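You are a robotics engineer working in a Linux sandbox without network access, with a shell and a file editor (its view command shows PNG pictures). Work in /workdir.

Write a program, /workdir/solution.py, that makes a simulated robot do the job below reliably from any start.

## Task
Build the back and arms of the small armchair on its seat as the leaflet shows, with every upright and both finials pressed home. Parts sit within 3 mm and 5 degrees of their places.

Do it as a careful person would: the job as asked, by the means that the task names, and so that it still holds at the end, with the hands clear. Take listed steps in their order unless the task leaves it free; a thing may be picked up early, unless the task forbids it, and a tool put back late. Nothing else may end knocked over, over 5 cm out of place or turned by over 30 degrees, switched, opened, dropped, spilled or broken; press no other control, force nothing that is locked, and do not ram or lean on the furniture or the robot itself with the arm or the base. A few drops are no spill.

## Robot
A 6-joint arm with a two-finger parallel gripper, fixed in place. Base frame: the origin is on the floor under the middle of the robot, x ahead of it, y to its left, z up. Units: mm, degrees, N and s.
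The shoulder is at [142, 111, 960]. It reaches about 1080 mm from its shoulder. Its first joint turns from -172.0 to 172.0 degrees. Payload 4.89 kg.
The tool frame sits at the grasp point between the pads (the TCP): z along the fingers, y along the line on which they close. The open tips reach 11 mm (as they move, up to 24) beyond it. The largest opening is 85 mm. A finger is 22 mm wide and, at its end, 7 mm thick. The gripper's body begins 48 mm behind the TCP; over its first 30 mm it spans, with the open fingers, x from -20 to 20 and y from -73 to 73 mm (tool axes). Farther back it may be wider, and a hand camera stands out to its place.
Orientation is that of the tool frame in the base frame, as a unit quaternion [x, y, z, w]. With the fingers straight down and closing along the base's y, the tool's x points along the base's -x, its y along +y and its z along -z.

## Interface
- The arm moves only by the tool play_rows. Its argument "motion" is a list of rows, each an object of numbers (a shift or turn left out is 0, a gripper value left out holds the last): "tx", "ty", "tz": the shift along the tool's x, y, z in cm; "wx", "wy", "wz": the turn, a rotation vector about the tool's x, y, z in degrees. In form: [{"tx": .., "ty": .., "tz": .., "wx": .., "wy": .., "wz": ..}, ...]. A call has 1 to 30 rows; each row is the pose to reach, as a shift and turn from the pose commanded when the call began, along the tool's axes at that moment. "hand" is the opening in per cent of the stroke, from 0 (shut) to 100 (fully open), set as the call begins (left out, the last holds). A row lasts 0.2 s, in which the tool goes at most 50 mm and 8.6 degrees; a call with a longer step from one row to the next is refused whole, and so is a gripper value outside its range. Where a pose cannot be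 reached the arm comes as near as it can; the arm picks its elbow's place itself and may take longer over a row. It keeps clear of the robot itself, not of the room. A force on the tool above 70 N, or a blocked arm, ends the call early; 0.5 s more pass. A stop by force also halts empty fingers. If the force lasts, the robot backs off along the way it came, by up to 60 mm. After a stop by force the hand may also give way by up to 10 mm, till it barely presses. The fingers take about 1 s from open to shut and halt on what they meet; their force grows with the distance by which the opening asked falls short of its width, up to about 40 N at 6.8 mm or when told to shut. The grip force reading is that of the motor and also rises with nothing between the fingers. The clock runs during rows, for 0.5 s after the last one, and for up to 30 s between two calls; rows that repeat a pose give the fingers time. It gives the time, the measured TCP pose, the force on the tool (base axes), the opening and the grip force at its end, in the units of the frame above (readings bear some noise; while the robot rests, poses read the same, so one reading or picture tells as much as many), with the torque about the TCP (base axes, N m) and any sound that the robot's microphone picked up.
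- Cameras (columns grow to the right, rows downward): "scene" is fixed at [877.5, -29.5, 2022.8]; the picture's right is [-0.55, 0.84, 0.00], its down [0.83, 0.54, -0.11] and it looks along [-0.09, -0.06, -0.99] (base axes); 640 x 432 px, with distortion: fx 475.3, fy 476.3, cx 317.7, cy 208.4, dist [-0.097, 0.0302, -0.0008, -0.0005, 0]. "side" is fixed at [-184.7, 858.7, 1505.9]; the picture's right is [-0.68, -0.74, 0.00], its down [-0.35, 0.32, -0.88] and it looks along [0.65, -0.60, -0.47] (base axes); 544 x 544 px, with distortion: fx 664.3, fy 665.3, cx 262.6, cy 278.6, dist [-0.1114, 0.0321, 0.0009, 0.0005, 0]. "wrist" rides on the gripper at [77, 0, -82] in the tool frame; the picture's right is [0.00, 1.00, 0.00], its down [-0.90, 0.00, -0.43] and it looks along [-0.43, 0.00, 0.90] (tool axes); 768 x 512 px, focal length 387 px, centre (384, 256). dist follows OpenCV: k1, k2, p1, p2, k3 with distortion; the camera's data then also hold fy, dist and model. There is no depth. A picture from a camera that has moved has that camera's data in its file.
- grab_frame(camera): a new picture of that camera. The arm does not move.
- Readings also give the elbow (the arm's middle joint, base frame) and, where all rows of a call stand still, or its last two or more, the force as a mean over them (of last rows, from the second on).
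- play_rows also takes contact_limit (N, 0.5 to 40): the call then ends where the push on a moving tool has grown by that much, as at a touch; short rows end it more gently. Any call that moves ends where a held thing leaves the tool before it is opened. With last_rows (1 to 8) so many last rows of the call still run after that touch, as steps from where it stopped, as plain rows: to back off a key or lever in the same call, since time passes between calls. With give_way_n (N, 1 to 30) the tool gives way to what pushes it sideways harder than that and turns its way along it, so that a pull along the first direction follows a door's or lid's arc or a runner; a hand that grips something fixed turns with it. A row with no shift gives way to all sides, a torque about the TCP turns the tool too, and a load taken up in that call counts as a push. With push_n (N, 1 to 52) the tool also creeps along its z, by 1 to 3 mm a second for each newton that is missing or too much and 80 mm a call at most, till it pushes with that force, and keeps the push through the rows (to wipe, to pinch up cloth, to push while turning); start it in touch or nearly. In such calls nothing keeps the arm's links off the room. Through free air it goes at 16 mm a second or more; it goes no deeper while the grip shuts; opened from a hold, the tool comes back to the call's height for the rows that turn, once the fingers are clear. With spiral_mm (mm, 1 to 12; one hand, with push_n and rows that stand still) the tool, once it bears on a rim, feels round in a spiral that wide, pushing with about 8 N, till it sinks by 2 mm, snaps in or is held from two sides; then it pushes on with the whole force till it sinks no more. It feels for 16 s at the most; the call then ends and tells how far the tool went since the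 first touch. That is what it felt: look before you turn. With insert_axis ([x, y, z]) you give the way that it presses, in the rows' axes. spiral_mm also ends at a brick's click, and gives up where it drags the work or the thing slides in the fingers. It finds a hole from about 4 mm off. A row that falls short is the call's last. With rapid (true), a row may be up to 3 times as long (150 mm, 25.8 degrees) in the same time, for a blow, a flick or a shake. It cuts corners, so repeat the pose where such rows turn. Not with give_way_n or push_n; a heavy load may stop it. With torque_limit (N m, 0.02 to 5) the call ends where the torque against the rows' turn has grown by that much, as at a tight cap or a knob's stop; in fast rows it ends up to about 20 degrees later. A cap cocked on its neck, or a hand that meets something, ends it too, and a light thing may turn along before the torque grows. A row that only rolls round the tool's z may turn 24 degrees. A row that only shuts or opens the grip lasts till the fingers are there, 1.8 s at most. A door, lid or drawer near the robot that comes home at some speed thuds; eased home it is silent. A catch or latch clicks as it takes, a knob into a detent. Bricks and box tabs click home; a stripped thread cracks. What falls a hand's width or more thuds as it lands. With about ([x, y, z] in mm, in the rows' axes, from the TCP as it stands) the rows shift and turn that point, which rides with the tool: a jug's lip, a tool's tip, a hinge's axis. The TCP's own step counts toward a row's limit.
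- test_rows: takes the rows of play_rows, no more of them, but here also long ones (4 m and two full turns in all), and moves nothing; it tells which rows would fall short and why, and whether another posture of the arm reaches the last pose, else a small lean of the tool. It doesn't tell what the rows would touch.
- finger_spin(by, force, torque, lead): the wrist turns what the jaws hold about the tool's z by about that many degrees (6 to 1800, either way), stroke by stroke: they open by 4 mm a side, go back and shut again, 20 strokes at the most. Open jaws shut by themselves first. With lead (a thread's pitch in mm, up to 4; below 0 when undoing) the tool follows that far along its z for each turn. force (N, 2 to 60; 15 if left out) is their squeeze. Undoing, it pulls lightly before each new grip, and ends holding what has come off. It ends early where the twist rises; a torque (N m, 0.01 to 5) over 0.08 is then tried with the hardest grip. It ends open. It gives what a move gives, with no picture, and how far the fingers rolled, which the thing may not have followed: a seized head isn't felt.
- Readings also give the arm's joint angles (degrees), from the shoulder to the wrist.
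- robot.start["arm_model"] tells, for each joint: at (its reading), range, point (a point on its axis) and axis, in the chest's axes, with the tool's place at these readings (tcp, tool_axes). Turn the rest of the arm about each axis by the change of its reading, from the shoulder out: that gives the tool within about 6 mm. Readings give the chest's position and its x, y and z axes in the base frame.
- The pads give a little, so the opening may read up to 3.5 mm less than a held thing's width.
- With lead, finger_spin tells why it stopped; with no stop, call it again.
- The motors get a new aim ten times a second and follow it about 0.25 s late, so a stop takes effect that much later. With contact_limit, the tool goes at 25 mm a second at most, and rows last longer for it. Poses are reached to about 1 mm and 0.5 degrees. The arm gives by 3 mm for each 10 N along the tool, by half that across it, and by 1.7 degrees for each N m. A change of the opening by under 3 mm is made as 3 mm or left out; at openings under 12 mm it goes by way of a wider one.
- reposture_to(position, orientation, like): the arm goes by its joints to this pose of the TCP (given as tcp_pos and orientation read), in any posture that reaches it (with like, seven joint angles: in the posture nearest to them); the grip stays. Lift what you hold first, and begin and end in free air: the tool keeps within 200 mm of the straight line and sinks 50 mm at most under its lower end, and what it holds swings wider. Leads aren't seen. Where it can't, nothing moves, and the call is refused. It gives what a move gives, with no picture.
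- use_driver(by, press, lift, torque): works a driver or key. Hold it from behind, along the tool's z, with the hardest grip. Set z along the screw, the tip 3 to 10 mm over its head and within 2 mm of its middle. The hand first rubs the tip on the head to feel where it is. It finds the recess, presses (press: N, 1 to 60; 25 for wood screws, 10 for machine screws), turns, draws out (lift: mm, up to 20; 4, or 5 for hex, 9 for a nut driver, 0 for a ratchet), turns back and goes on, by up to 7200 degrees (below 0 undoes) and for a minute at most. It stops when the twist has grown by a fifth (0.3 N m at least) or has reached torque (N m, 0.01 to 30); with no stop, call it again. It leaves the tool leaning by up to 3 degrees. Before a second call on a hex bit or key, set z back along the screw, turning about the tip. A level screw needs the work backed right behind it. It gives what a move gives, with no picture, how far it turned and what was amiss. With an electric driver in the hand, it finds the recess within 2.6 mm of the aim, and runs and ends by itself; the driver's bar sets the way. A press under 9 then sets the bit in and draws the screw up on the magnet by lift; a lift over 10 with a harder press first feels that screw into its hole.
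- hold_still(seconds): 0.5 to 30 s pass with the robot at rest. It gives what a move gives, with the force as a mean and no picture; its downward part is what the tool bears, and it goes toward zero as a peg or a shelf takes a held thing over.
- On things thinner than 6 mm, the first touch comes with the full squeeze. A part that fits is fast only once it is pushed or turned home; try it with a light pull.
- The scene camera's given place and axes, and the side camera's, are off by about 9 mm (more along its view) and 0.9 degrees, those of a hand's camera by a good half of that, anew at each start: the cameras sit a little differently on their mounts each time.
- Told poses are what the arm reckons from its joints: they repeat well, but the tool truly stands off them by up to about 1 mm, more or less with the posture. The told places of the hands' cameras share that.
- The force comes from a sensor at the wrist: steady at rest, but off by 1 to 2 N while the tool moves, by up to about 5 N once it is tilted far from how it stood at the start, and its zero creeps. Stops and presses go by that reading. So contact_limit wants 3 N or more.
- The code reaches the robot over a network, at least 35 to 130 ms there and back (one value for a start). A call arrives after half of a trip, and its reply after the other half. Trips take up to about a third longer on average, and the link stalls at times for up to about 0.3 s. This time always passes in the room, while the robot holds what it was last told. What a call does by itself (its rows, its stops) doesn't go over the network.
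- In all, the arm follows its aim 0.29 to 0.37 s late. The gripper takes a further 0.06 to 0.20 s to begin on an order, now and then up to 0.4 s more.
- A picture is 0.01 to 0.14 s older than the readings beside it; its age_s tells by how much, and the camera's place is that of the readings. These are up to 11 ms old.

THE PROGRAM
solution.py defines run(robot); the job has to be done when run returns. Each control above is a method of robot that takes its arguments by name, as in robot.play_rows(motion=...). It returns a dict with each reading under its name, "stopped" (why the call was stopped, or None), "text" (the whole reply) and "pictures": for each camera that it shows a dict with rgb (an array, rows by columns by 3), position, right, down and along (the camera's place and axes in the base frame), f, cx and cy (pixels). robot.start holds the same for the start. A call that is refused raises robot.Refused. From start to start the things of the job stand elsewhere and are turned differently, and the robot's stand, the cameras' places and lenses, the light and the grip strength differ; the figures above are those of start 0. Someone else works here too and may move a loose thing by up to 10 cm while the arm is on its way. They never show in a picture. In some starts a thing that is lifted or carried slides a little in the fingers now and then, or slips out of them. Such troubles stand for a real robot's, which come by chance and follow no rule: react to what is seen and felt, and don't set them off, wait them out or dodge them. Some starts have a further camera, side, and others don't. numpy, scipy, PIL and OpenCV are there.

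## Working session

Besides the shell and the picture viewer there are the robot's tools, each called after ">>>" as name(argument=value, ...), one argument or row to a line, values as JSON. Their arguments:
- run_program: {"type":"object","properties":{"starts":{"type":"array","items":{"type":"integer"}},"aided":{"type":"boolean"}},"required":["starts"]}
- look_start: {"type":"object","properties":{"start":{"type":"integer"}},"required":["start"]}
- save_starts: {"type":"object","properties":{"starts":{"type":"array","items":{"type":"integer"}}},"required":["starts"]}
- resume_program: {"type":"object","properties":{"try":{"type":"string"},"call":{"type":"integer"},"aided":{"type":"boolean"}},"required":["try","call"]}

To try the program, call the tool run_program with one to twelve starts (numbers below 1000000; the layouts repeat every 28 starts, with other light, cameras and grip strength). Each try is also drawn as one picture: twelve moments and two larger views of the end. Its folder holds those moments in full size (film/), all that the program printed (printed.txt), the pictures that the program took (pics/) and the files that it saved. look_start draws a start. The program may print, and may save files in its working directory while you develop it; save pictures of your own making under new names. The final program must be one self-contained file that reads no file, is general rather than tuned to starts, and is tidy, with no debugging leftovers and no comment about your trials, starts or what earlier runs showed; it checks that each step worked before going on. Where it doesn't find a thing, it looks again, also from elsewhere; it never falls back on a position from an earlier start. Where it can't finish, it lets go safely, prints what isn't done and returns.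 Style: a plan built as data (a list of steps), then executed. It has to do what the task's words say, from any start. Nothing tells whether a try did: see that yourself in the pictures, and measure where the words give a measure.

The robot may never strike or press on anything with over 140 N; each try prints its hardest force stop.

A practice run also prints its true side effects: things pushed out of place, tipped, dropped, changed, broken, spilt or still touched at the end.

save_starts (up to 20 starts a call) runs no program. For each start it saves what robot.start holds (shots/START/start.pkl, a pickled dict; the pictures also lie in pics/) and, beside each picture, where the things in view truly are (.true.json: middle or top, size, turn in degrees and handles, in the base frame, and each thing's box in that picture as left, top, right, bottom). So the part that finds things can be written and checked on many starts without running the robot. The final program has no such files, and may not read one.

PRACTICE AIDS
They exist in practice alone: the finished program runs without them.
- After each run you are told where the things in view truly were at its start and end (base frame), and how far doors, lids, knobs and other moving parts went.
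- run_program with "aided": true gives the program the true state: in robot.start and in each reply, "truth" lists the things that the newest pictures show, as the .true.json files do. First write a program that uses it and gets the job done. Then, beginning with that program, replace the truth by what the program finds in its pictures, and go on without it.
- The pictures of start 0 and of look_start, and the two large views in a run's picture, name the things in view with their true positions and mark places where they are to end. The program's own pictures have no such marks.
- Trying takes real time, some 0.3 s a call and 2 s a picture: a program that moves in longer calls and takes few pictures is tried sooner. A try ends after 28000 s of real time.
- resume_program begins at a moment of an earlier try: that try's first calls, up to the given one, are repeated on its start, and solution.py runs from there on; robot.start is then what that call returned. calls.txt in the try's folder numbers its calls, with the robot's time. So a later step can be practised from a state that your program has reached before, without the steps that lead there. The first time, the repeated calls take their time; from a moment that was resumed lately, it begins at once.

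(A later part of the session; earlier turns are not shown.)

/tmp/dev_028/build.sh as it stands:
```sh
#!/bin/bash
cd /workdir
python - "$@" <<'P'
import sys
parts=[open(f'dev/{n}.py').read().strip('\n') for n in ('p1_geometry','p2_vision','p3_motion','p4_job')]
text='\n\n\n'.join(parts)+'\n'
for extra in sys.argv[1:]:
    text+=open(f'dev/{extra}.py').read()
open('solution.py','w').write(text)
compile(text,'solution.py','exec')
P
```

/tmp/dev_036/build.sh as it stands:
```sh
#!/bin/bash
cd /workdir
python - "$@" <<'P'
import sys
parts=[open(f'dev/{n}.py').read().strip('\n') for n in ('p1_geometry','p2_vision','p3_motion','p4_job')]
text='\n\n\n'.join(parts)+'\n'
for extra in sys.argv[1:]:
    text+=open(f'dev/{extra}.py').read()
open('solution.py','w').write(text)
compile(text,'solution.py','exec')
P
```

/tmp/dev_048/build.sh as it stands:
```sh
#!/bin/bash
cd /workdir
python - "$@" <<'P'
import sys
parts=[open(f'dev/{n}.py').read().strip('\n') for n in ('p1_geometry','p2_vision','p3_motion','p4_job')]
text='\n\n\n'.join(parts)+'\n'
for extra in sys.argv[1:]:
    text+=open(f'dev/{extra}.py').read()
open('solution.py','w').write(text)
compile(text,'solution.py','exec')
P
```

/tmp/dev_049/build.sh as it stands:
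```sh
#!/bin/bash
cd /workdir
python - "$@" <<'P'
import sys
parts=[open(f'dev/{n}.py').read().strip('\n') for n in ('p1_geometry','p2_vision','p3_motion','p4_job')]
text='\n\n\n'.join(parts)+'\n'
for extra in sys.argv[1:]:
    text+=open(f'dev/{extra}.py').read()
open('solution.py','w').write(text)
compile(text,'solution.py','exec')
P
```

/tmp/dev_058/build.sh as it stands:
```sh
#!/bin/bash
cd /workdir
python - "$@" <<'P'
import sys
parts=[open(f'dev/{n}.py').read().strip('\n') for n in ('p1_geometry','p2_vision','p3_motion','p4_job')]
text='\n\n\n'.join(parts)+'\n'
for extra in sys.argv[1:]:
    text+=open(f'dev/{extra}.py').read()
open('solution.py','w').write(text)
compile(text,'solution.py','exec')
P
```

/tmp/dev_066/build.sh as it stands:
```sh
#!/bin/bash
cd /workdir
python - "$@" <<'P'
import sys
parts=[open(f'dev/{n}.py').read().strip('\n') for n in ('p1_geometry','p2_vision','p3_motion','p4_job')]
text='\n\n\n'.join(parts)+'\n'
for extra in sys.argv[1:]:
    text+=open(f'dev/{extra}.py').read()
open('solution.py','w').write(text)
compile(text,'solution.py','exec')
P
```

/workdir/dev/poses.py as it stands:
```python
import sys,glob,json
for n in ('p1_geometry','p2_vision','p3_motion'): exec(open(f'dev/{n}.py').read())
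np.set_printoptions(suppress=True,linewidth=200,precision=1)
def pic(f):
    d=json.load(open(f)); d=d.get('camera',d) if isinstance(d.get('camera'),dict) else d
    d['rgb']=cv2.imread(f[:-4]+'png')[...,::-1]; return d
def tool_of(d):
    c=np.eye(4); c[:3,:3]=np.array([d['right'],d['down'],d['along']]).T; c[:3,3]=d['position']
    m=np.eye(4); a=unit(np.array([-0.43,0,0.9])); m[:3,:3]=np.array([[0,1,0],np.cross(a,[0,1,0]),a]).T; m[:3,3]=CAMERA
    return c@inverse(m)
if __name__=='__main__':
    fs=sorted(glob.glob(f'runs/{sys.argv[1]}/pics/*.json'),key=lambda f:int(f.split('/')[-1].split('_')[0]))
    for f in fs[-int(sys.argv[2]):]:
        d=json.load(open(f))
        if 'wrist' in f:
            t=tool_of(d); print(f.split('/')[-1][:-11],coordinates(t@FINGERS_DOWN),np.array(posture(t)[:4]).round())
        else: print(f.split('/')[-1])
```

```bash
cd /workdir; grep -v '^\.' runs/071_start162/printed.txt | cut -c1-230 | tail -22; dev/build.sh
```

```text
[893] fit#4 confirm crest rail moved [-0.2  0.3  0.   0.   0.   0. ] share 1.00 yaw -77.7 true-fit [0.1 0.8 0.1] yaw -167.0 tilt 0
[894]    set_gap<grasp<take {'hand': 0.0} [926.4 277.6 774.9] F [-0.2 -0.4  0.5] M0.07 gap 20.9 36.5   
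[895]    shift<_shift4<lift {'contact_limit': 6} [927.1 277.1 819.5] F [-0.4 -0.4 -1.7] M0.08 gap 20.9 36.6   
[902]    shift<_shift4<put_down {'contact_limit': 6} [801.7 333.7 786.9] F [-2.4 -0.8  6.9] M0.30 gap 20.9 36.5 stopped in row 26: touch  
[903]    set_gap<back_off<let_go {'hand': 37.6} [801.7 333.7 786.9] F [-0.3 -0.2  0.4] M0.05 gap 32.3 0.1   
[907] fit#5 locate 1.00 0.09 crest rail moved [1.4 0.7 0.  0.  0.  0.1] share 1.00 yaw 83.5 true-fit [-0.1 -0.5  0.1] yaw -6.0 tilt 0
[907] holes 0.97 1.02 0.98 1.01 0.92 eye [-190.    53.   298.3] 
[908]    set_gap<grasp<take {'hand': 37.6} [768.2 234.  992.2] F [-0.6 -1.7 -1.4] M0.29 gap 32.3 0.1   
[911] fit#6 confirm crest rail moved [-0.7 -0.1  0.   0.   0.  -0. ] share 1.00 yaw 83.5 true-fit [-0.1  0.3  0.1] yaw -6.0 tilt 0
[915] fit#7 confirm crest rail moved [-0.3  0.3  0.   0.   0.  -0. ] share 0.93 yaw 83.5 true-fit [0.2 0.5 0.1] yaw -6.0 tilt 0
[916]    set_gap<grasp<take {'hand': 0.0} [788.6 336.1 777.5] F [-2.6 -0.1  0.2] M0.31 gap 21.3 36.6   
[917]    shift<_shift4<lift {'contact_limit': 6} [788.7 335.7 822.1] F [-2.2 -0.1 -1.8] M0.23 gap 21.3 37.0   
[923] fit#8 see_in_hand 0.79 0.47 crest rail moved [ 0.3 -0.5  0.  -0.1  0.   0.9] share 0.79 yaw 0.4 true-fit [ 0.   0.9 -2.1] yaw -89.0 tilt 1
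[927]    shift<_shift4<slip_over {'contact_limit': 5} [ 923.1  -88.5 1055.7] F [-0.7  1.2  1.2] M0.13 gap 20.9 37.2   
[931]    shift<_shift4<slip_over {'contact_limit': 5} [ 922.4  -90.2 1039.9] F [-1.   1.4  0.9] M0.11 gap 20.9 36.6   
[932] fit#9 see_in_hand 0.88 crest rail moved [ 0.   0.2 -0.2  0.8 -0.1  0.3] share 0.88 yaw -0.3 true-fit [-0.6  2.  -8.6] yaw -90.0 tilt 1
[933] level 47.2
[935]    shift<_shift4<lower {'contact_limit': 5} [ 923.6  -87.  1025.2] F [-0.6  0.8  2.2] M0.27 gap 20.9 36.5   
[935] TROUBLE injected in _shift4<lower<thread<carry_out
[936]    set_gap<back_off<let_go {'hand': 37.6} [ 923.6  -87.  1024.8] F [-0.9  1.   2.5] M0.12 gap 32.3 0.1   
[946] fit#10 threaded 0.93,0.95@0.3 0.92,0.91@1.9 0.63,0.85@5.8 0.23,0.20@15.8 0.21,0.26@20.5 0.57,0.50@37.8 top 1.1 crest rail moved [ 0.3  0.6  0.3  0.2 -1.2  0.2] share 0.95 yaw 0.0 true-fit [ 0.4 -0.2 -0.4] yaw -90.0 tilt 1
calls 948 real 293 cpu 8
```

```bash
cd /workdir; dev/build.sh; cp solution.py /tmp/final_072.py; wc -l solution.py; awk 'length>120' solution.py; grep -c "truth\|_say\|pickle" solution.py; python -m pyflakes solution.py 2>&1 | head
```

```text
1896 solution.py
0
python3.13: No module named pyflakes
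```

>>> run_program(
  starts=[173,174,175,176,177,178,179,180,181,182,183,184],
  aided=false,
)

```text
start 173: the program ran to its end; ended at 1647 s after 937 calls; force stops 0; side effects: none; picture: runs/072_start173/film.png
truly, at the start (base frame, mm): chair arm middle [724.0, -345.0, 749.0], turned -92.0 degrees; chair arm middle [728.0, -467.0, 749.0], turned -95.0 degrees; curved crest rail middle [693.0, 484.0, 761.0], turned -169.0 degrees; back post middle [801.0, 364.0, 883.0], turned -95.0 degrees; back post middle [797.0, 308.0, 883.0], turned -95.0 degrees; long spindle middle [745.0, 368.0, 863.0], turned -95.0 degrees; long spindle middle [741.0, 313.0, 863.0], turned -95.0 degrees; long spindle middle [690.0, 373.0, 863.0], turned -95.0 degrees; long spindle middle [685.0, 317.0, 863.0], turned -95.0 degrees; long spindle middle [632.0, 350.0, 863.0], turned -95.0 degrees; arm stump middle [853.0, -197.0, 814.0], turned -90.0 degrees; arm stump middle [853.0, -253.0, 814.0], turned -90.0 degrees; short spindle middle [797.0, -196.0, 814.0], turned -90.0 degrees; short spindle middle [797.0, -252.0, 814.0], turned -90.0 degrees; ball finial middle [741.0, -196.0, 791.0], turned -90.0 degrees; ball finial middle [741.0, -252.0, 791.0], turned -90.0 degrees
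truly, at the end (base frame, mm): chair arm middle [709.0, -70.0, 876.0], turned -90.0 degrees; chair arm middle [708.0, 171.0, 876.0], turned -90.0 degrees; curved crest rail middle [805.0, 51.0, 983.0], turned -90.0 degrees; back post middle [798.0, 170.0, 882.0], turned -153.0 degrees; back post middle [798.0, -70.0, 882.0], turned -88.0 degrees; long spindle middle [813.0, 126.0, 861.0], turned -169.0 degrees; long spindle middle [813.0, -26.0, 861.0], turned -51.0 degrees; long spindle middle [821.0, 89.0, 861.0], turned -124.0 degrees; long spindle middle [821.0, 12.0, 861.0], turned -51.0 degrees; long spindle middle [824.0, 51.0, 861.0], turned -122.0 degrees; arm stump middle [632.0, -70.0, 812.0], turned -83.0 degrees; arm stump middle [632.0, 170.0, 812.0], turned -86.0 degrees; short spindle middle [715.0, -70.0, 812.0], turned -81.0 degrees; short spindle middle [714.0, 170.0, 812.0], turned -57.0 degrees; ball finial middle [798.0, -70.0, 1020.0], turned -84.0 degrees; ball finial middle [798.0, 170.0, 1020.0], turned -58.0 degrees

start 174: the program ran to its end; ended at 1868 s after 1051 calls; force stops 0; side effects: none; picture: runs/072_start174/film.png
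truly, at the start (base frame, mm): chair arm middle [777.0, -490.0, 749.0], turned -96.0 degrees; chair arm middle [841.0, -641.0, 749.0], turned 42.0 degrees; curved crest rail middle [705.0, 303.0, 761.0], turned -6.0 degrees; back post middle [858.0, 185.0, 883.0], turned -86.0 degrees; back post middle [862.0, 129.0, 883.0], turned -86.0 degrees; long spindle middle [803.0, 181.0, 863.0], turned -86.0 degrees; long spindle middle [807.0, 125.0, 863.0], turned -86.0 degrees; long spindle middle [747.0, 177.0, 863.0], turned -86.0 degrees; long spindle middle [751.0, 121.0, 863.0], turned -86.0 degrees; long spindle middle [693.0, 145.0, 863.0], turned -86.0 degrees; arm stump middle [789.0, -330.0, 814.0], turned -84.0 degrees; arm stump middle [795.0, -385.0, 814.0], turned -84.0 degrees; short spindle middle [733.0, -336.0, 814.0], turned -84.0 degrees; short spindle middle [739.0, -392.0, 814.0], turned -84.0 degrees; ball finial middle [678.0, -342.0, 791.0], turned -84.0 degrees; ball finial middle [684.0, -398.0, 791.0], turned -84.0 degrees
truly, at the end (base frame, mm): chair arm middle [709.0, 20.0, 876.0], turned -90.0 degrees; chair arm middle [708.0, -220.0, 876.0], turned -90.0 degrees; curved crest rail middle [805.0, -100.0, 983.0], turned -90.0 degrees; back post middle [798.0, 20.0, 882.0], turned -134.0 degrees; back post middle [798.0, -220.0, 882.0], turned -117.0 degrees; long spindle middle [814.0, -24.0, 862.0], turned -157.0 degrees; long spindle middle [813.0, -176.0, 861.0], turned -45.0 degrees; long spindle middle [821.0, -62.0, 861.0], turned -111.0 degrees; long spindle middle [821.0, -138.0, 861.0], turned -94.0 degrees; long spindle middle [824.0, -100.0, 861.0], turned -109.0 degrees; arm stump middle [632.0, -220.0, 812.0], turned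 -74.0 degrees; arm stump middle [632.0, 20.0, 812.0], turned -104.0 degrees; short spindle middle [715.0, -220.0, 812.0], turned -76.0 degrees; short spindle middle [715.0, 20.0, 812.0], turned -51.0 degrees; ball finial middle [798.0, -220.0, 1020.0], turned -96.0 degrees; ball finial middle [798.0, 20.0, 1020.0], turned -58.0 degrees

start 175: the program ran to its end; ended at 1788 s after 1011 calls; force stops 0; side effects: none; picture: runs/072_start175/film.png
truly, at the start (base frame, mm): chair arm middle [791.0, -418.0, 749.0], turned -90.0 degrees; chair arm middle [791.0, -499.0, 749.0], turned -86.0 degrees; curved crest rail middle [916.0, 348.0, 761.0], turned -176.0 degrees; back post middle [885.0, 219.0, 883.0], turned -92.0 degrees; back post middle [883.0, 163.0, 883.0], turned -92.0 degrees; long spindle middle [829.0, 222.0, 863.0], turned -92.0 degrees; long spindle middle [827.0, 166.0, 863.0], turned -92.0 degrees; long spindle middle [773.0, 224.0, 863.0], turned -92.0 degrees; long spindle middle [771.0, 168.0, 863.0], turned -92.0 degrees; long spindle middle [716.0, 198.0, 863.0], turned -92.0 degrees; arm stump middle [918.0, -288.0, 814.0], turned -95.0 degrees; arm stump middle [913.0, -344.0, 814.0], turned -95.0 degrees; short spindle middle [862.0, -283.0, 814.0], turned -95.0 degrees; short spindle middle [858.0, -339.0, 814.0], turned -95.0 degrees; ball finial middle [807.0, -279.0, 791.0], turned -95.0 degrees; ball finial middle [802.0, -335.0, 791.0], turned -95.0 degrees
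truly, at the end (base frame, mm): chair arm middle [809.0, -170.0, 876.0], turned -90.0 degrees; chair arm middle [809.0, 70.0, 876.0], turned -90.0 degrees; curved crest rail middle [905.0, -50.0, 983.0], turned -90.0 degrees; back post middle [898.0, 70.0, 882.0], turned -142.0 degrees; back post middle [898.0, -170.0, 882.0], turned -115.0 degrees; long spindle middle [913.0, 26.0, 861.0], turned -106.0 degrees; long spindle middle [913.0, -126.0, 861.0], turned -48.0 degrees; long spindle middle [921.0, -12.0, 861.0], turned -116.0 degrees; long spindle middle [921.0, -88.0, 861.0], turned -47.0 degrees; long spindle middle [924.0, -50.0, 861.0], turned -112.0 degrees; arm stump middle [732.0, -170.0, 812.0], turned -90.0 degrees; arm stump middle [732.0, 70.0, 812.0], turned -98.0 degrees; short spindle middle [815.0, -170.0, 812.0], turned -88.0 degrees; short spindle middle [815.0, 70.0, 812.0], turned -67.0 degrees; ball finial middle [898.0, 70.0, 1020.0], turned -84.0 degrees; ball finial middle [898.0, -170.0, 1020.0], turned -91.0 degrees

start 176: the program ran to its end; ended at 1553 s after 876 calls; force stops 0; side effects: none; picture: runs/072_start176/film.png
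truly, at the start (base frame, mm): chair arm middle [693.0, -483.0, 749.0], turned -76.0 degrees; chair arm middle [656.0, -581.0, 749.0], turned 89.0 degrees; curved crest rail middle [840.0, 297.0, 761.0], turned -10.0 degrees; back post middle [755.0, 194.0, 883.0], turned -84.0 degrees; back post middle [761.0, 138.0, 883.0], turned -84.0 degrees; long spindle middle [700.0, 188.0, 863.0], turned -84.0 degrees; long spindle middle [705.0, 132.0, 863.0], turned -84.0 degrees; long spindle middle [644.0, 182.0, 863.0], turned -84.0 degrees; long spindle middle [650.0, 126.0, 863.0], turned -84.0 degrees; long spindle middle [591.0, 148.0, 863.0], turned -84.0 degrees; arm stump middle [773.0, -325.0, 814.0], turned -89.0 degrees; arm stump middle [774.0, -381.0, 814.0], turned -89.0 degrees; short spindle middle [717.0, -327.0, 814.0], turned -89.0 degrees; short spindle middle [718.0, -383.0, 814.0], turned -89.0 degrees; ball finial middle [661.0, -328.0, 791.0], turned -89.0 degrees; ball finial middle [662.0, -384.0, 791.0], turned -89.0 degrees
truly, at the end (base frame, mm): chair arm middle [708.0, -220.0, 876.0], turned -90.0 degrees; chair arm middle [709.0, 20.0, 876.0], turned -90.0 degrees; curved crest rail middle [805.0, -100.0, 983.0], turned -90.0 degrees; back post middle [798.0, 20.0, 882.0], turned -139.0 degrees; back post middle [797.0, -220.0, 882.0], turned -111.0 degrees; long spindle middle [813.0, -24.0, 861.0], turned -103.0 degrees; long spindle middle [813.0, -176.0, 861.0], turned -49.0 degrees; long spindle middle [821.0, -62.0, 861.0], turned -106.0 degrees; long spindle middle [821.0, -138.0, 861.0], turned -91.0 degrees; long spindle middle [824.0, -100.0, 861.0], turned -107.0 degrees; arm stump middle [632.0, -220.0, 812.0], turned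 -99.0 degrees; arm stump middle [632.0, 20.0, 812.0], turned -104.0 degrees; short spindle middle [715.0, -220.0, 812.0], turned -80.0 degrees; short spindle middle [715.0, 20.0, 812.0], turned -57.0 degrees; ball finial middle [798.0, -220.0, 1020.0], turned -95.0 degrees; ball finial middle [798.0, 20.0, 1020.0], turned -64.0 degrees

start 177: the program ran to its end; ended at 1673 s after 966 calls; force stops 0; side effects: none; picture: runs/072_start177/film.png
truly, at the start (base frame, mm): chair arm middle [834.0, -371.0, 749.0], turned -89.0 degrees; chair arm middle [744.0, -503.0, 749.0], turned -105.0 degrees; curved crest rail middle [693.0, 441.0, 761.0], turned -179.0 degrees; back post middle [813.0, 316.0, 883.0], turned -85.0 degrees; back post middle [818.0, 261.0, 883.0], turned -85.0 degrees; long spindle middle [757.0, 312.0, 863.0], turned -85.0 degrees; long spindle middle [762.0, 256.0, 863.0], turned -85.0 degrees; long spindle middle [701.0, 307.0, 863.0], turned -85.0 degrees; long spindle middle [706.0, 251.0, 863.0], turned -85.0 degrees; long spindle middle [648.0, 275.0, 863.0], turned -85.0 degrees; arm stump middle [869.0, -233.0, 814.0], turned -88.0 degrees; arm stump middle [871.0, -289.0, 814.0], turned -88.0 degrees; short spindle middle [813.0, -235.0, 814.0], turned -88.0 degrees; short spindle middle [815.0, -291.0, 814.0], turned -88.0 degrees; ball finial middle [757.0, -238.0, 791.0], turned -88.0 degrees; ball finial middle [759.0, -294.0, 791.0], turned -88.0 degrees
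truly, at the end (base frame, mm): chair arm middle [709.0, 120.0, 876.0], turned -90.0 degrees; chair arm middle [709.0, -120.0, 876.0], turned -90.0 degrees; curved crest rail middle [805.0, 0.0, 983.0], turned -90.0 degrees; back post middle [798.0, 120.0, 882.0], turned -139.0 degrees; back post middle [798.0, -120.0, 882.0], turned -69.0 degrees; long spindle middle [814.0, 76.0, 861.0], turned -158.0 degrees; long spindle middle [813.0, -76.0, 861.0], turned -46.0 degrees; long spindle middle [821.0, 38.0, 861.0], turned -118.0 degrees; long spindle middle [821.0, -38.0, 861.0], turned -35.0 degrees; long spindle middle [824.0, 0.0, 861.0], turned -106.0 degrees; arm stump middle [632.0, -120.0, 812.0], turned -85.0 degrees; arm stump middle [632.0, 120.0, 812.0], turned -93.0 degrees; short spindle middle [715.0, -120.0, 812.0], turned -82.0 degrees; short spindle middle [715.0, 120.0, 812.0], turned -57.0 degrees; ball finial middle [798.0, -120.0, 1020.0], turned -84.0 degrees; ball finial middle [798.0, 120.0, 1020.0], turned -86.0 degrees

start 178: the program ran to its end; ended at 1666 s after 932 calls; force stops 0; side effects: none; picture: runs/072_start178/film.png
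truly, at the start (base frame, mm): chair arm middle [743.0, -547.0, 749.0], turned -88.0 degrees; chair arm middle [652.0, -676.0, 749.0], turned -63.0 degrees; curved crest rail middle [800.0, 282.0, 761.0], turned -161.0 degrees; back post middle [842.0, 162.0, 883.0], turned -86.0 degrees; back post middle [846.0, 107.0, 883.0], turned -86.0 degrees; long spindle middle [786.0, 158.0, 863.0], turned -86.0 degrees; long spindle middle [790.0, 102.0, 863.0], turned -86.0 degrees; long spindle middle [730.0, 154.0, 863.0], turned -86.0 degrees; long spindle middle [734.0, 98.0, 863.0], turned -86.0 degrees; long spindle middle [676.0, 122.0, 863.0], turned -86.0 degrees; arm stump middle [758.0, -368.0, 814.0], turned -93.0 degrees; arm stump middle [755.0, -424.0, 814.0], turned -93.0 degrees; short spindle middle [702.0, -366.0, 814.0], turned -93.0 degrees; short spindle middle [699.0, -422.0, 814.0], turned -93.0 degrees; ball finial middle [646.0, -363.0, 791.0], turned -93.0 degrees; ball finial middle [644.0, -419.0, 791.0], turned -93.0 degrees
truly, at the end (base frame, mm): chair arm middle [708.0, -269.0, 876.0], turned -90.0 degrees; chair arm middle [708.0, -30.0, 876.0], turned -90.0 degrees; curved crest rail middle [805.0, -150.0, 983.0], turned -90.0 degrees; back post middle [798.0, -30.0, 882.0], turned -130.0 degrees; back post middle [797.0, -270.0, 882.0], turned -114.0 degrees; long spindle middle [813.0, -74.0, 861.0], turned -165.0 degrees; long spindle middle [813.0, -226.0, 861.0], turned -96.0 degrees; long spindle middle [821.0, -112.0, 861.0], turned -109.0 degrees; long spindle middle [821.0, -188.0, 861.0], turned -48.0 degrees; long spindle middle [824.0, -150.0, 861.0], turned -110.0 degrees; arm stump middle [631.0, -269.0, 812.0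], turned -104.0 degrees; arm stump middle [632.0, -30.0, 813.0], turned -105.0 degrees; short spindle middle [714.0, -269.0, 812.0], turned -86.0 degrees; short spindle middle [715.0, -30.0, 812.0], turned -62.0 degrees; ball finial middle [798.0, -270.0, 1020.0], turned -122.0 degrees; ball finial middle [798.0, -30.0, 1020.0], turned -84.0 degrees

start 179: the program ran to its end; ended at 1919 s after 1065 calls; force stops 0; side effects: none; picture: runs/072_start179/film.png
truly, at the start (base frame, mm): chair arm middle [857.0, -545.0, 749.0], turned -91.0 degrees; chair arm middle [876.0, -677.0, 749.0], turned -47.0 degrees; curved crest rail middle [910.0, 290.0, 761.0], turned 175.0 degrees; back post middle [870.0, 149.0, 883.0], turned -88.0 degrees; back post middle [871.0, 93.0, 883.0], turned -88.0 degrees; long spindle middle [814.0, 148.0, 863.0], turned -88.0 degrees; long spindle middle [815.0, 92.0, 863.0], turned -88.0 degrees; long spindle middle [758.0, 146.0, 863.0], turned -88.0 degrees; long spindle middle [759.0, 90.0, 863.0], turned -88.0 degrees; long spindle middle [703.0, 117.0, 863.0], turned -88.0 degrees; arm stump middle [849.0, -372.0, 814.0], turned -79.0 degrees; arm stump middle [859.0, -427.0, 814.0], turned -79.0 degrees; short spindle middle [794.0, -382.0, 814.0], turned -79.0 degrees; short spindle middle [804.0, -437.0, 814.0], turned -79.0 degrees; ball finial middle [739.0, -393.0, 791.0], turned -79.0 degrees; ball finial middle [749.0, -448.0, 791.0], turned -79.0 degrees
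truly, at the end (base frame, mm): chair arm middle [808.0, -270.0, 876.0], turned -90.0 degrees; chair arm middle [808.0, -30.0, 876.0], turned -90.0 degrees; curved crest rail middle [905.0, -150.0, 983.0], turned -90.0 degrees; back post middle [898.0, -30.0, 882.0], turned -138.0 degrees; back post middle [897.0, -270.0, 882.0], turned -114.0 degrees; long spindle middle [913.0, -74.0, 861.0], turned -146.0 degrees; long spindle middle [913.0, -226.0, 861.0], turned -96.0 degrees; long spindle middle [921.0, -112.0, 861.0], turned -111.0 degrees; long spindle middle [921.0, -188.0, 861.0], turned -39.0 degrees; long spindle middle [923.0, -150.0, 861.0], turned -110.0 degrees; arm stump middle [732.0, -270.0, 812.0], turned -86.0 degrees; arm stump middle [732.0, -30.0, 812.0], turned -108.0 degrees; short spindle middle [815.0, -270.0, 812.0], turned -71.0 degrees; short spindle middle [815.0, -30.0, 812.0], turned -51.0 degrees; ball finial middle [898.0, -270.0, 1020.0], turned -71.0 degrees; ball finial middle [898.0, -30.0, 1020.0], turned -57.0 degrees

start 180: the program ran to its end; ended at 1860 s after 1035 calls; force stops 0; side effects: none; picture: runs/072_start180/film.png
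truly, at the start (base frame, mm): chair arm middle [786.0, -463.0, 749.0], turned -90.0 degrees; chair arm middle [789.0, -562.0, 749.0], turned -105.0 degrees; curved crest rail middle [921.0, 393.0, 761.0], turned 167.0 degrees; back post middle [811.0, 211.0, 883.0], turned -89.0 degrees; back post middle [812.0, 155.0, 883.0], turned -89.0 degrees; long spindle middle [755.0, 210.0, 863.0], turned -89.0 degrees; long spindle middle [756.0, 154.0, 863.0], turned -89.0 degrees; long spindle middle [699.0, 210.0, 863.0], turned -89.0 degrees; long spindle middle [700.0, 154.0, 863.0], turned -89.0 degrees; long spindle middle [644.0, 181.0, 863.0], turned -89.0 degrees; arm stump middle [823.0, -330.0, 814.0], turned -87.0 degrees; arm stump middle [827.0, -386.0, 814.0], turned -87.0 degrees; short spindle middle [767.0, -334.0, 814.0], turned -87.0 degrees; short spindle middle [771.0, -389.0, 814.0], turned -87.0 degrees; ball finial middle [711.0, -337.0, 791.0], turned -87.0 degrees; ball finial middle [715.0, -393.0, 791.0], turned -87.0 degrees
truly, at the end (base frame, mm): chair arm middle [759.0, -220.0, 876.0], turned -90.0 degrees; chair arm middle [759.0, 20.0, 876.0], turned -90.0 degrees; curved crest rail middle [855.0, -100.0, 983.0], turned -90.0 degrees; back post middle [848.0, 20.0, 882.0], turned -144.0 degrees; back post middle [848.0, -220.0, 882.0], turned -117.0 degrees; long spindle middle [864.0, -24.0, 861.0], turned -108.0 degrees; long spindle middle [863.0, -176.0, 861.0], turned -56.0 degrees; long spindle middle [871.0, -62.0, 861.0], turned -116.0 degrees; long spindle middle [871.0, -138.0, 861.0], turned -98.0 degrees; long spindle middle [874.0, -100.0, 861.0], turned -113.0 degrees; arm stump middle [682.0, -220.0, 812.0],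 turned -93.0 degrees; arm stump middle [682.0, 20.0, 812.0], turned -103.0 degrees; short spindle middle [765.0, -220.0, 812.0], turned -79.0 degrees; short spindle middle [765.0, 20.0, 812.0], turned -56.0 degrees; ball finial middle [848.0, -220.0, 1020.0], turned -95.0 degrees; ball finial middle [848.0, 20.0, 1020.0], turned -73.0 degrees

start 181: the program ran to its end; ended at 340 s after 131 calls; force stops 0; side effects: none; picture: runs/072_start181/film.png
truly, at the start (base frame, mm): chair arm middle [828.0, -344.0, 749.0], turned -92.0 degrees; chair arm middle [861.0, -470.0, 749.0], turned -70.0 degrees; curved crest rail middle [756.0, 474.0, 761.0], turned -172.0 degrees; back post middle [893.0, 356.0, 883.0], turned -87.0 degrees; back post middle [895.0, 300.0, 883.0], turned -87.0 degrees; long spindle middle [837.0, 353.0, 863.0], turned -87.0 degrees; long spindle middle [839.0, 298.0, 863.0], turned -87.0 degrees; long spindle middle [781.0, 351.0, 863.0], turned -87.0 degrees; long spindle middle [784.0, 295.0, 863.0], turned -87.0 degrees; long spindle middle [726.0, 320.0, 863.0], turned -87.0 degrees; arm stump middle [885.0, -201.0, 814.0], turned -83.0 degrees; arm stump middle [892.0, -256.0, 814.0], turned -83.0 degrees; short spindle middle [829.0, -208.0, 814.0], turned -83.0 degrees; short spindle middle [836.0, -263.0, 814.0], turned -83.0 degrees; ball finial middle [774.0, -215.0, 791.0], turned -83.0 degrees; ball finial middle [781.0, -271.0, 791.0], turned -83.0 degrees
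truly, at the end (base frame, mm): chair arm middle [828.0, -344.0, 749.0], turned -92.0 degrees; chair arm middle [861.0, -470.0, 749.0], turned -70.0 degrees; curved crest rail middle [756.0, 474.0, 761.0], turned -172.0 degrees; back post middle [893.0, 356.0, 883.0], turned -87.0 degrees; back post middle [896.0, 300.0, 883.0], turned -87.0 degrees; long spindle middle [837.0, 353.0, 863.0], turned -87.0 degrees; long spindle middle [840.0, 297.0, 863.0], turned -87.0 degrees; long spindle middle [781.0, 350.0, 863.0], turned -87.0 degrees; long spindle middle [784.0, 294.0, 863.0], turned -87.0 degrees; long spindle middle [930.0, 267.0, 747.0], turned 92.0 degrees; arm stump middle [885.0, -201.0, 814.0], turned -83.0 degrees; arm stump middle [892.0, -256.0, 814.0], turned -83.0 degrees; short spindle middle [829.0, -208.0, 814.0], turned -83.0 degrees; short spindle middle [836.0, -263.0, 814.0], turned -83.0 degrees; ball finial middle [774.0, -215.0, 791.0], turned -83.0 degrees; ball finial middle [781.0, -271.0, 791.0], turned -83.0 degrees
Stopped, as the long spindle is out of reach. Not done: press in long spindle, press in long spindle, press in long spindle, press in long spindle, press in long spindle, press in back post, press in back post, press in short spindle, press in short spindle, press in arm stump, press in arm stump, put on chair arm, put on chair arm, put on crest rail, press on finial, press on finial.

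start 182: the program ran to its end; ended at 1685 s after 946 calls; force stops 0; side effects: none; picture: runs/072_start182/film.png
truly, at the start (base frame, mm): chair arm middle [745.0, -457.0, 749.0], turned -92.0 degrees; chair arm middle [802.0, -543.0, 749.0], turned -84.0 degrees; curved crest rail middle [797.0, 378.0, 761.0], turned 180.0 degrees; back post middle [906.0, 158.0, 883.0], turned -123.0 degrees; back post middle [876.0, 111.0, 883.0], turned -123.0 degrees; long spindle middle [859.0, 188.0, 863.0], turned -123.0 degrees; long spindle middle [829.0, 141.0, 863.0], turned -123.0 degrees; long spindle middle [812.0, 218.0, 863.0], turned -123.0 degrees; long spindle middle [782.0, 171.0, 863.0], turned -123.0 degrees; long spindle middle [750.0, 225.0, 863.0], turned -123.0 degrees; arm stump middle [767.0, -320.0, 814.0], turned -84.0 degrees; arm stump middle [773.0, -375.0, 814.0], turned -84.0 degrees; short spindle middle [711.0, -326.0, 814.0], turned -84.0 degrees; short spindle middle [718.0, -381.0, 814.0], turned -84.0 degrees; ball finial middle [656.0, -332.0, 791.0], turned -84.0 degrees; ball finial middle [662.0, -388.0, 791.0], turned -84.0 degrees
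truly, at the end (base frame, mm): chair arm middle [709.0, -220.0, 876.0], turned -90.0 degrees; chair arm middle [709.0, 20.0, 876.0], turned -90.0 degrees; curved crest rail middle [805.0, -100.0, 983.0], turned -90.0 degrees; back post middle [798.0, 20.0, 882.0], turned -162.0 degrees; back post middle [798.0, -220.0, 882.0], turned -143.0 degrees; long spindle middle [813.0, -24.0, 861.0], turned 152.0 degrees; long spindle middle [821.0, -62.0, 861.0], turned 157.0 degrees; long spindle middle [814.0, -176.0, 861.0], turned -136.0 degrees; long spindle middle [821.0, -138.0, 861.0], turned -126.0 degrees; long spindle middle [824.0, -100.0, 861.0], turned -147.0 degrees; arm stump middle [632.0, -220.0, 812.0], turned -96.0 degrees; arm stump middle [632.0, 20.0, 812.0], turned -104.0 degrees; short spindle middle [715.0, -220.0, 812.0], turned -76.0 degrees; short spindle middle [715.0, 20.0, 812.0], turned -50.0 degrees; ball finial middle [798.0, -220.0, 1020.0], turned -96.0 degrees; ball finial middle [798.0, 20.0, 1020.0], turned -43.0 degrees

start 183: the program ran to its end; ended at 1818 s after 946 calls; force stops 0; side effects: armchair stump1 on the floor; picture: runs/072_start183/film.png
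truly, at the start (base frame, mm): chair arm middle [832.0, -347.0, 749.0], turned -84.0 degrees; chair arm middle [762.0, -455.0, 749.0], turned -103.0 degrees; curved crest rail middle [790.0, 433.0, 761.0], turned 4.0 degrees; back post middle [946.0, 284.0, 883.0], turned -86.0 degrees; back post middle [951.0, 228.0, 883.0], turned -86.0 degrees; long spindle middle [891.0, 279.0, 863.0], turned -86.0 degrees; long spindle middle [895.0, 224.0, 863.0], turned -86.0 degrees; long spindle middle [835.0, 275.0, 863.0], turned -86.0 degrees; long spindle middle [839.0, 220.0, 863.0], turned -86.0 degrees; long spindle middle [781.0, 243.0, 863.0], turned -86.0 degrees; arm stump middle [786.0, -217.0, 814.0], turned -92.0 degrees; arm stump middle [784.0, -273.0, 814.0], turned -92.0 degrees; short spindle middle [730.0, -216.0, 814.0], turned -92.0 degrees; short spindle middle [728.0, -272.0, 814.0], turned -92.0 degrees; ball finial middle [674.0, -214.0, 791.0], turned -92.0 degrees; ball finial middle [672.0, -270.0, 791.0], turned -92.0 degrees
truly, at the end (base frame, mm): chair arm middle [832.0, -347.0, 749.0], turned -84.0 degrees; chair arm middle [762.0, -455.0, 749.0], turned -103.0 degrees; curved crest rail middle [790.0, 433.0, 761.0], turned 4.0 degrees; back post middle [848.0, 120.0, 882.0], turned -130.0 degrees; back post middle [850.0, -120.0, 882.0], turned -114.0 degrees; long spindle middle [864.0, 76.0, 861.0], turned -175.0 degrees; long spindle middle [864.0, -76.0, 861.0], turned -102.0 degrees; long spindle middle [872.0, 38.0, 861.0], turned -172.0 degrees; long spindle middle [872.0, -38.0, 861.0], turned -99.0 degrees; long spindle middle [874.0, 0.0, 861.0], turned -105.0 degrees; arm stump middle [1127.0, -273.0, 11.0], turned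 95.0 degrees; arm stump middle [784.0, -274.0, 814.0], turned -92.0 degrees; short spindle middle [766.0, -120.0, 813.0], turned -84.0 degrees; short spindle middle [767.0, 120.0, 812.0], turned -62.0 degrees; ball finial middle [674.0, -214.0, 791.0], turned -92.0 degrees; ball finial middle [672.0, -270.0, 791.0], turned -92.0 degrees
Stopped, as the arm stump isn't to be seen. Not done: press in arm stump, press in arm stump, put on chair arm, put on chair arm, put on crest rail, press on finial, press on finial.

start 184: the program ran to its end; ended at 1814 s after 1005 calls; force stops 0; side effects: none; picture: runs/072_start184/film.png
truly, at the start (base frame, mm): chair arm middle [866.0, -533.0, 749.0], turned -88.0 degrees; chair arm middle [747.0, -677.0, 749.0], turned -39.0 degrees; curved crest rail middle [814.0, 292.0, 761.0], turned -176.0 degrees; back post middle [899.0, 128.0, 883.0], turned -94.0 degrees; back post middle [895.0, 72.0, 883.0], turned -94.0 degrees; long spindle middle [843.0, 132.0, 863.0], turned -94.0 degrees; long spindle middle [839.0, 77.0, 863.0], turned -94.0 degrees; long spindle middle [787.0, 137.0, 863.0], turned -94.0 degrees; long spindle middle [783.0, 81.0, 863.0], turned -94.0 degrees; long spindle middle [729.0, 113.0, 863.0], turned -94.0 degrees; arm stump middle [813.0, -352.0, 814.0], turned -70.0 degrees; arm stump middle [832.0, -405.0, 814.0], turned -70.0 degrees; short spindle middle [760.0, -372.0, 814.0], turned -70.0 degrees; short spindle middle [780.0, -424.0, 814.0], turned -70.0 degrees; ball finial middle [708.0, -392.0, 791.0], turned -70.0 degrees; ball finial middle [727.0, -444.0, 791.0], turned -70.0 degrees
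truly, at the end (base frame, mm): chair arm middle [809.0, -30.0, 876.0], turned -90.0 degrees; chair arm middle [809.0, -270.0, 876.0], turned -90.0 degrees; curved crest rail middle [905.0, -150.0, 983.0], turned -90.0 degrees; back post middle [898.0, -30.0, 882.0], turned -130.0 degrees; back post middle [898.0, -270.0, 882.0], turned -112.0 degrees; long spindle middle [914.0, -74.0, 861.0], turned -109.0 degrees; long spindle middle [914.0, -226.0, 861.0], turned -106.0 degrees; long spindle middle [922.0, -112.0, 861.0], turned -113.0 degrees; long spindle middle [922.0, -188.0, 861.0], turned -94.0 degrees; long spindle middle [924.0, -150.0, 861.0], turned -115.0 degrees; arm stump middle [732.0, -270.0, 812.0], turned -76.0 degrees; arm stump middle [732.0, -30.0, 812.0], turned -45.0 degrees; short spindle middle [815.0, -270.0, 812.0], turned -62.0 degrees; short spindle middle [815.0, -30.0, 812.0], turned -42.0 degrees; ball finial middle [898.0, -270.0, 1020.0], turned -58.0 degrees; ball finial middle [898.0, -30.0, 1020.0], turned -49.0 degrees
```

```bash
cd /workdir; python dev/poses.py 072_start181 60 | head -48; ls runs/072_start181/pics | head -3; ls runs/072_start181/film
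```

```text
000 [ 577.9   94.9 1038.7   -0.    -0.1   -0.1] [297.  -4.  90.  -4.]
000_scene.json
000_side.json
005_scene.json
008 [ 769.4   47.6 1008.     3.6    9.9   -0.2] [198.  -8.  88. -11.]
011 [783.5  64.8 967.9  78.8   4.8  -0.2] [160.  -7.  85. -86.]
014 [813.5  53.7 965.8   3.7   0.    0. ] [127.  -6.  90. -10.]
017 [786.5  38.7 968.  -71.1   5.    0.1] [160.  -6.  95.  65.]
020 [718.6  82.6 925.3 -26.2  34.9  -0.2] [351.   1. 105.  23.]
022 [710.8  33.6 893.4  13.9  44.8  -0.2] [424. -17.  69. -23.]
025 [820.5 247.8 989.3  93.6  25.    0. ] [102.   1.  65. -93.]
028 [ 740.6 -245.5 1022.9    2.7   24.8   -0. ] [238. -36.  75. -36.]
030 [ 779.4 -293.7  980.   -44.2   25.3    0.1] [206. -30.  96.  13.]
033 [ 803.5 -441.6  980.3  -30.7   24.6   -0.2] [126. -41.  86.  -9.]
042 [777.2 410.4 991.8 104.2  24.9   0.1] [ 78.  13.  65. -91.]
050 [815.2 243.2 989.6  93.1  25.    0.2] [108.   1.  65. -93.]
059 [672.1 292.5 868.7  25.7  44.9  -0.1] [399.  10.  79. -11.]
067 [720.3 315.9 860.2  25.7  44.9  -0.2] [343.  12.  80. -10.]
069 [720.3 315.9 860.1  25.7  44.9  -0.2] [343.  12.  80. -10.]
071 [684.6 298.3 860.5  25.7  44.9  -0.2] [385.  11.  80. -11.]
073 [648.  281.2 859.8  25.7  44.9  -0.1] [427.   9.  79. -12.]
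076 [612.2 263.9 860.9  25.7  44.9  -0.2] [469.   8.  78. -13.]
078 [640.3 240.3 859.9  23.7  45.2  -0.7] [452.   5.  78. -13.]
080 [668.4 216.3 859.6  20.7  44.9  -0.1] [433.   3.  78. -13.]
082 [697.6 192.4 859.8  18.   45.2   0.3] [413.   0.  77. -13.]
085 [724.9 168.4 859.9  15.8  45.3  -0. ] [392.  -1.  78. -12.]
087 [753.6 144.6 859.2  13.5  44.9  -0.3] [368.  -3.  79. -12.]
089 [782.  120.8 859.3  10.7  45.2   0.3] [344.  -5.  79. -11.]
097_scene.json
101_scene.json
104 [902.3 201.4 979.1  62.3  25.1  -0.2] [ 91.  -2.  68. -62.]
107 [ 906.6  229.5 1025.7   52.    15.    -0.2] [ 45.   3.  79. -48.]
109 [927.8 235.7 988.8  72.1  14.9   0.2] [ 18.   3.  76. -69.]
113_scene.json
117 [891.8 195.9 979.3  62.3  24.7  -0.1] [100.  -2.  68. -62.]
119 [906.4 236.5 989.5  52.   15.    0.2] [ 56.   4.  79. -47.]
121 [906.3 236.6 989.6  52.   15.    0.2] [ 56.   4.  79. -47.]
125_scene.json
128 [892.8 196.8 978.6  61.9  24.7   0.2] [ 99.  -2.  68. -62.]
131 [905.6 236.2 989.5  52.1  15.1  -0. ] [ 57.   4.  79. -47.]
133 [907.3 236.6 989.4  52.1  15.1  -0. ] [ 56.   4.  79. -47.]
137_scene.json
140 [892.2 196.5 979.3  62.3  24.9  -0.3] [101.  -2.  68. -62.]
142 [906.2 236.4 988.9  51.9  14.8   0.1] [ 56.   4.  79. -47.]
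145 [906.2 236.4 988.9  51.9  14.8   0.1] [ 56.   4.  79. -47.]
149_scene.json
152 [892.9 196.8 978.7  62.   24.7   0.3] [ 98.  -2.  68. -62.]
154 [905.9 237.2 989.4  52.2  15.2   0.1] [ 57.   4.  79. -47.]
000_scene.json
000_scene.png
000_side.json
00_0s.png
01_28s.png
02_44s.png
03_80s.png
04_96s.png
05_132s.png
06_155s.png
07_182s.png
08_213s.png
09_257s.png
10_290s.png
11_340s.png
```

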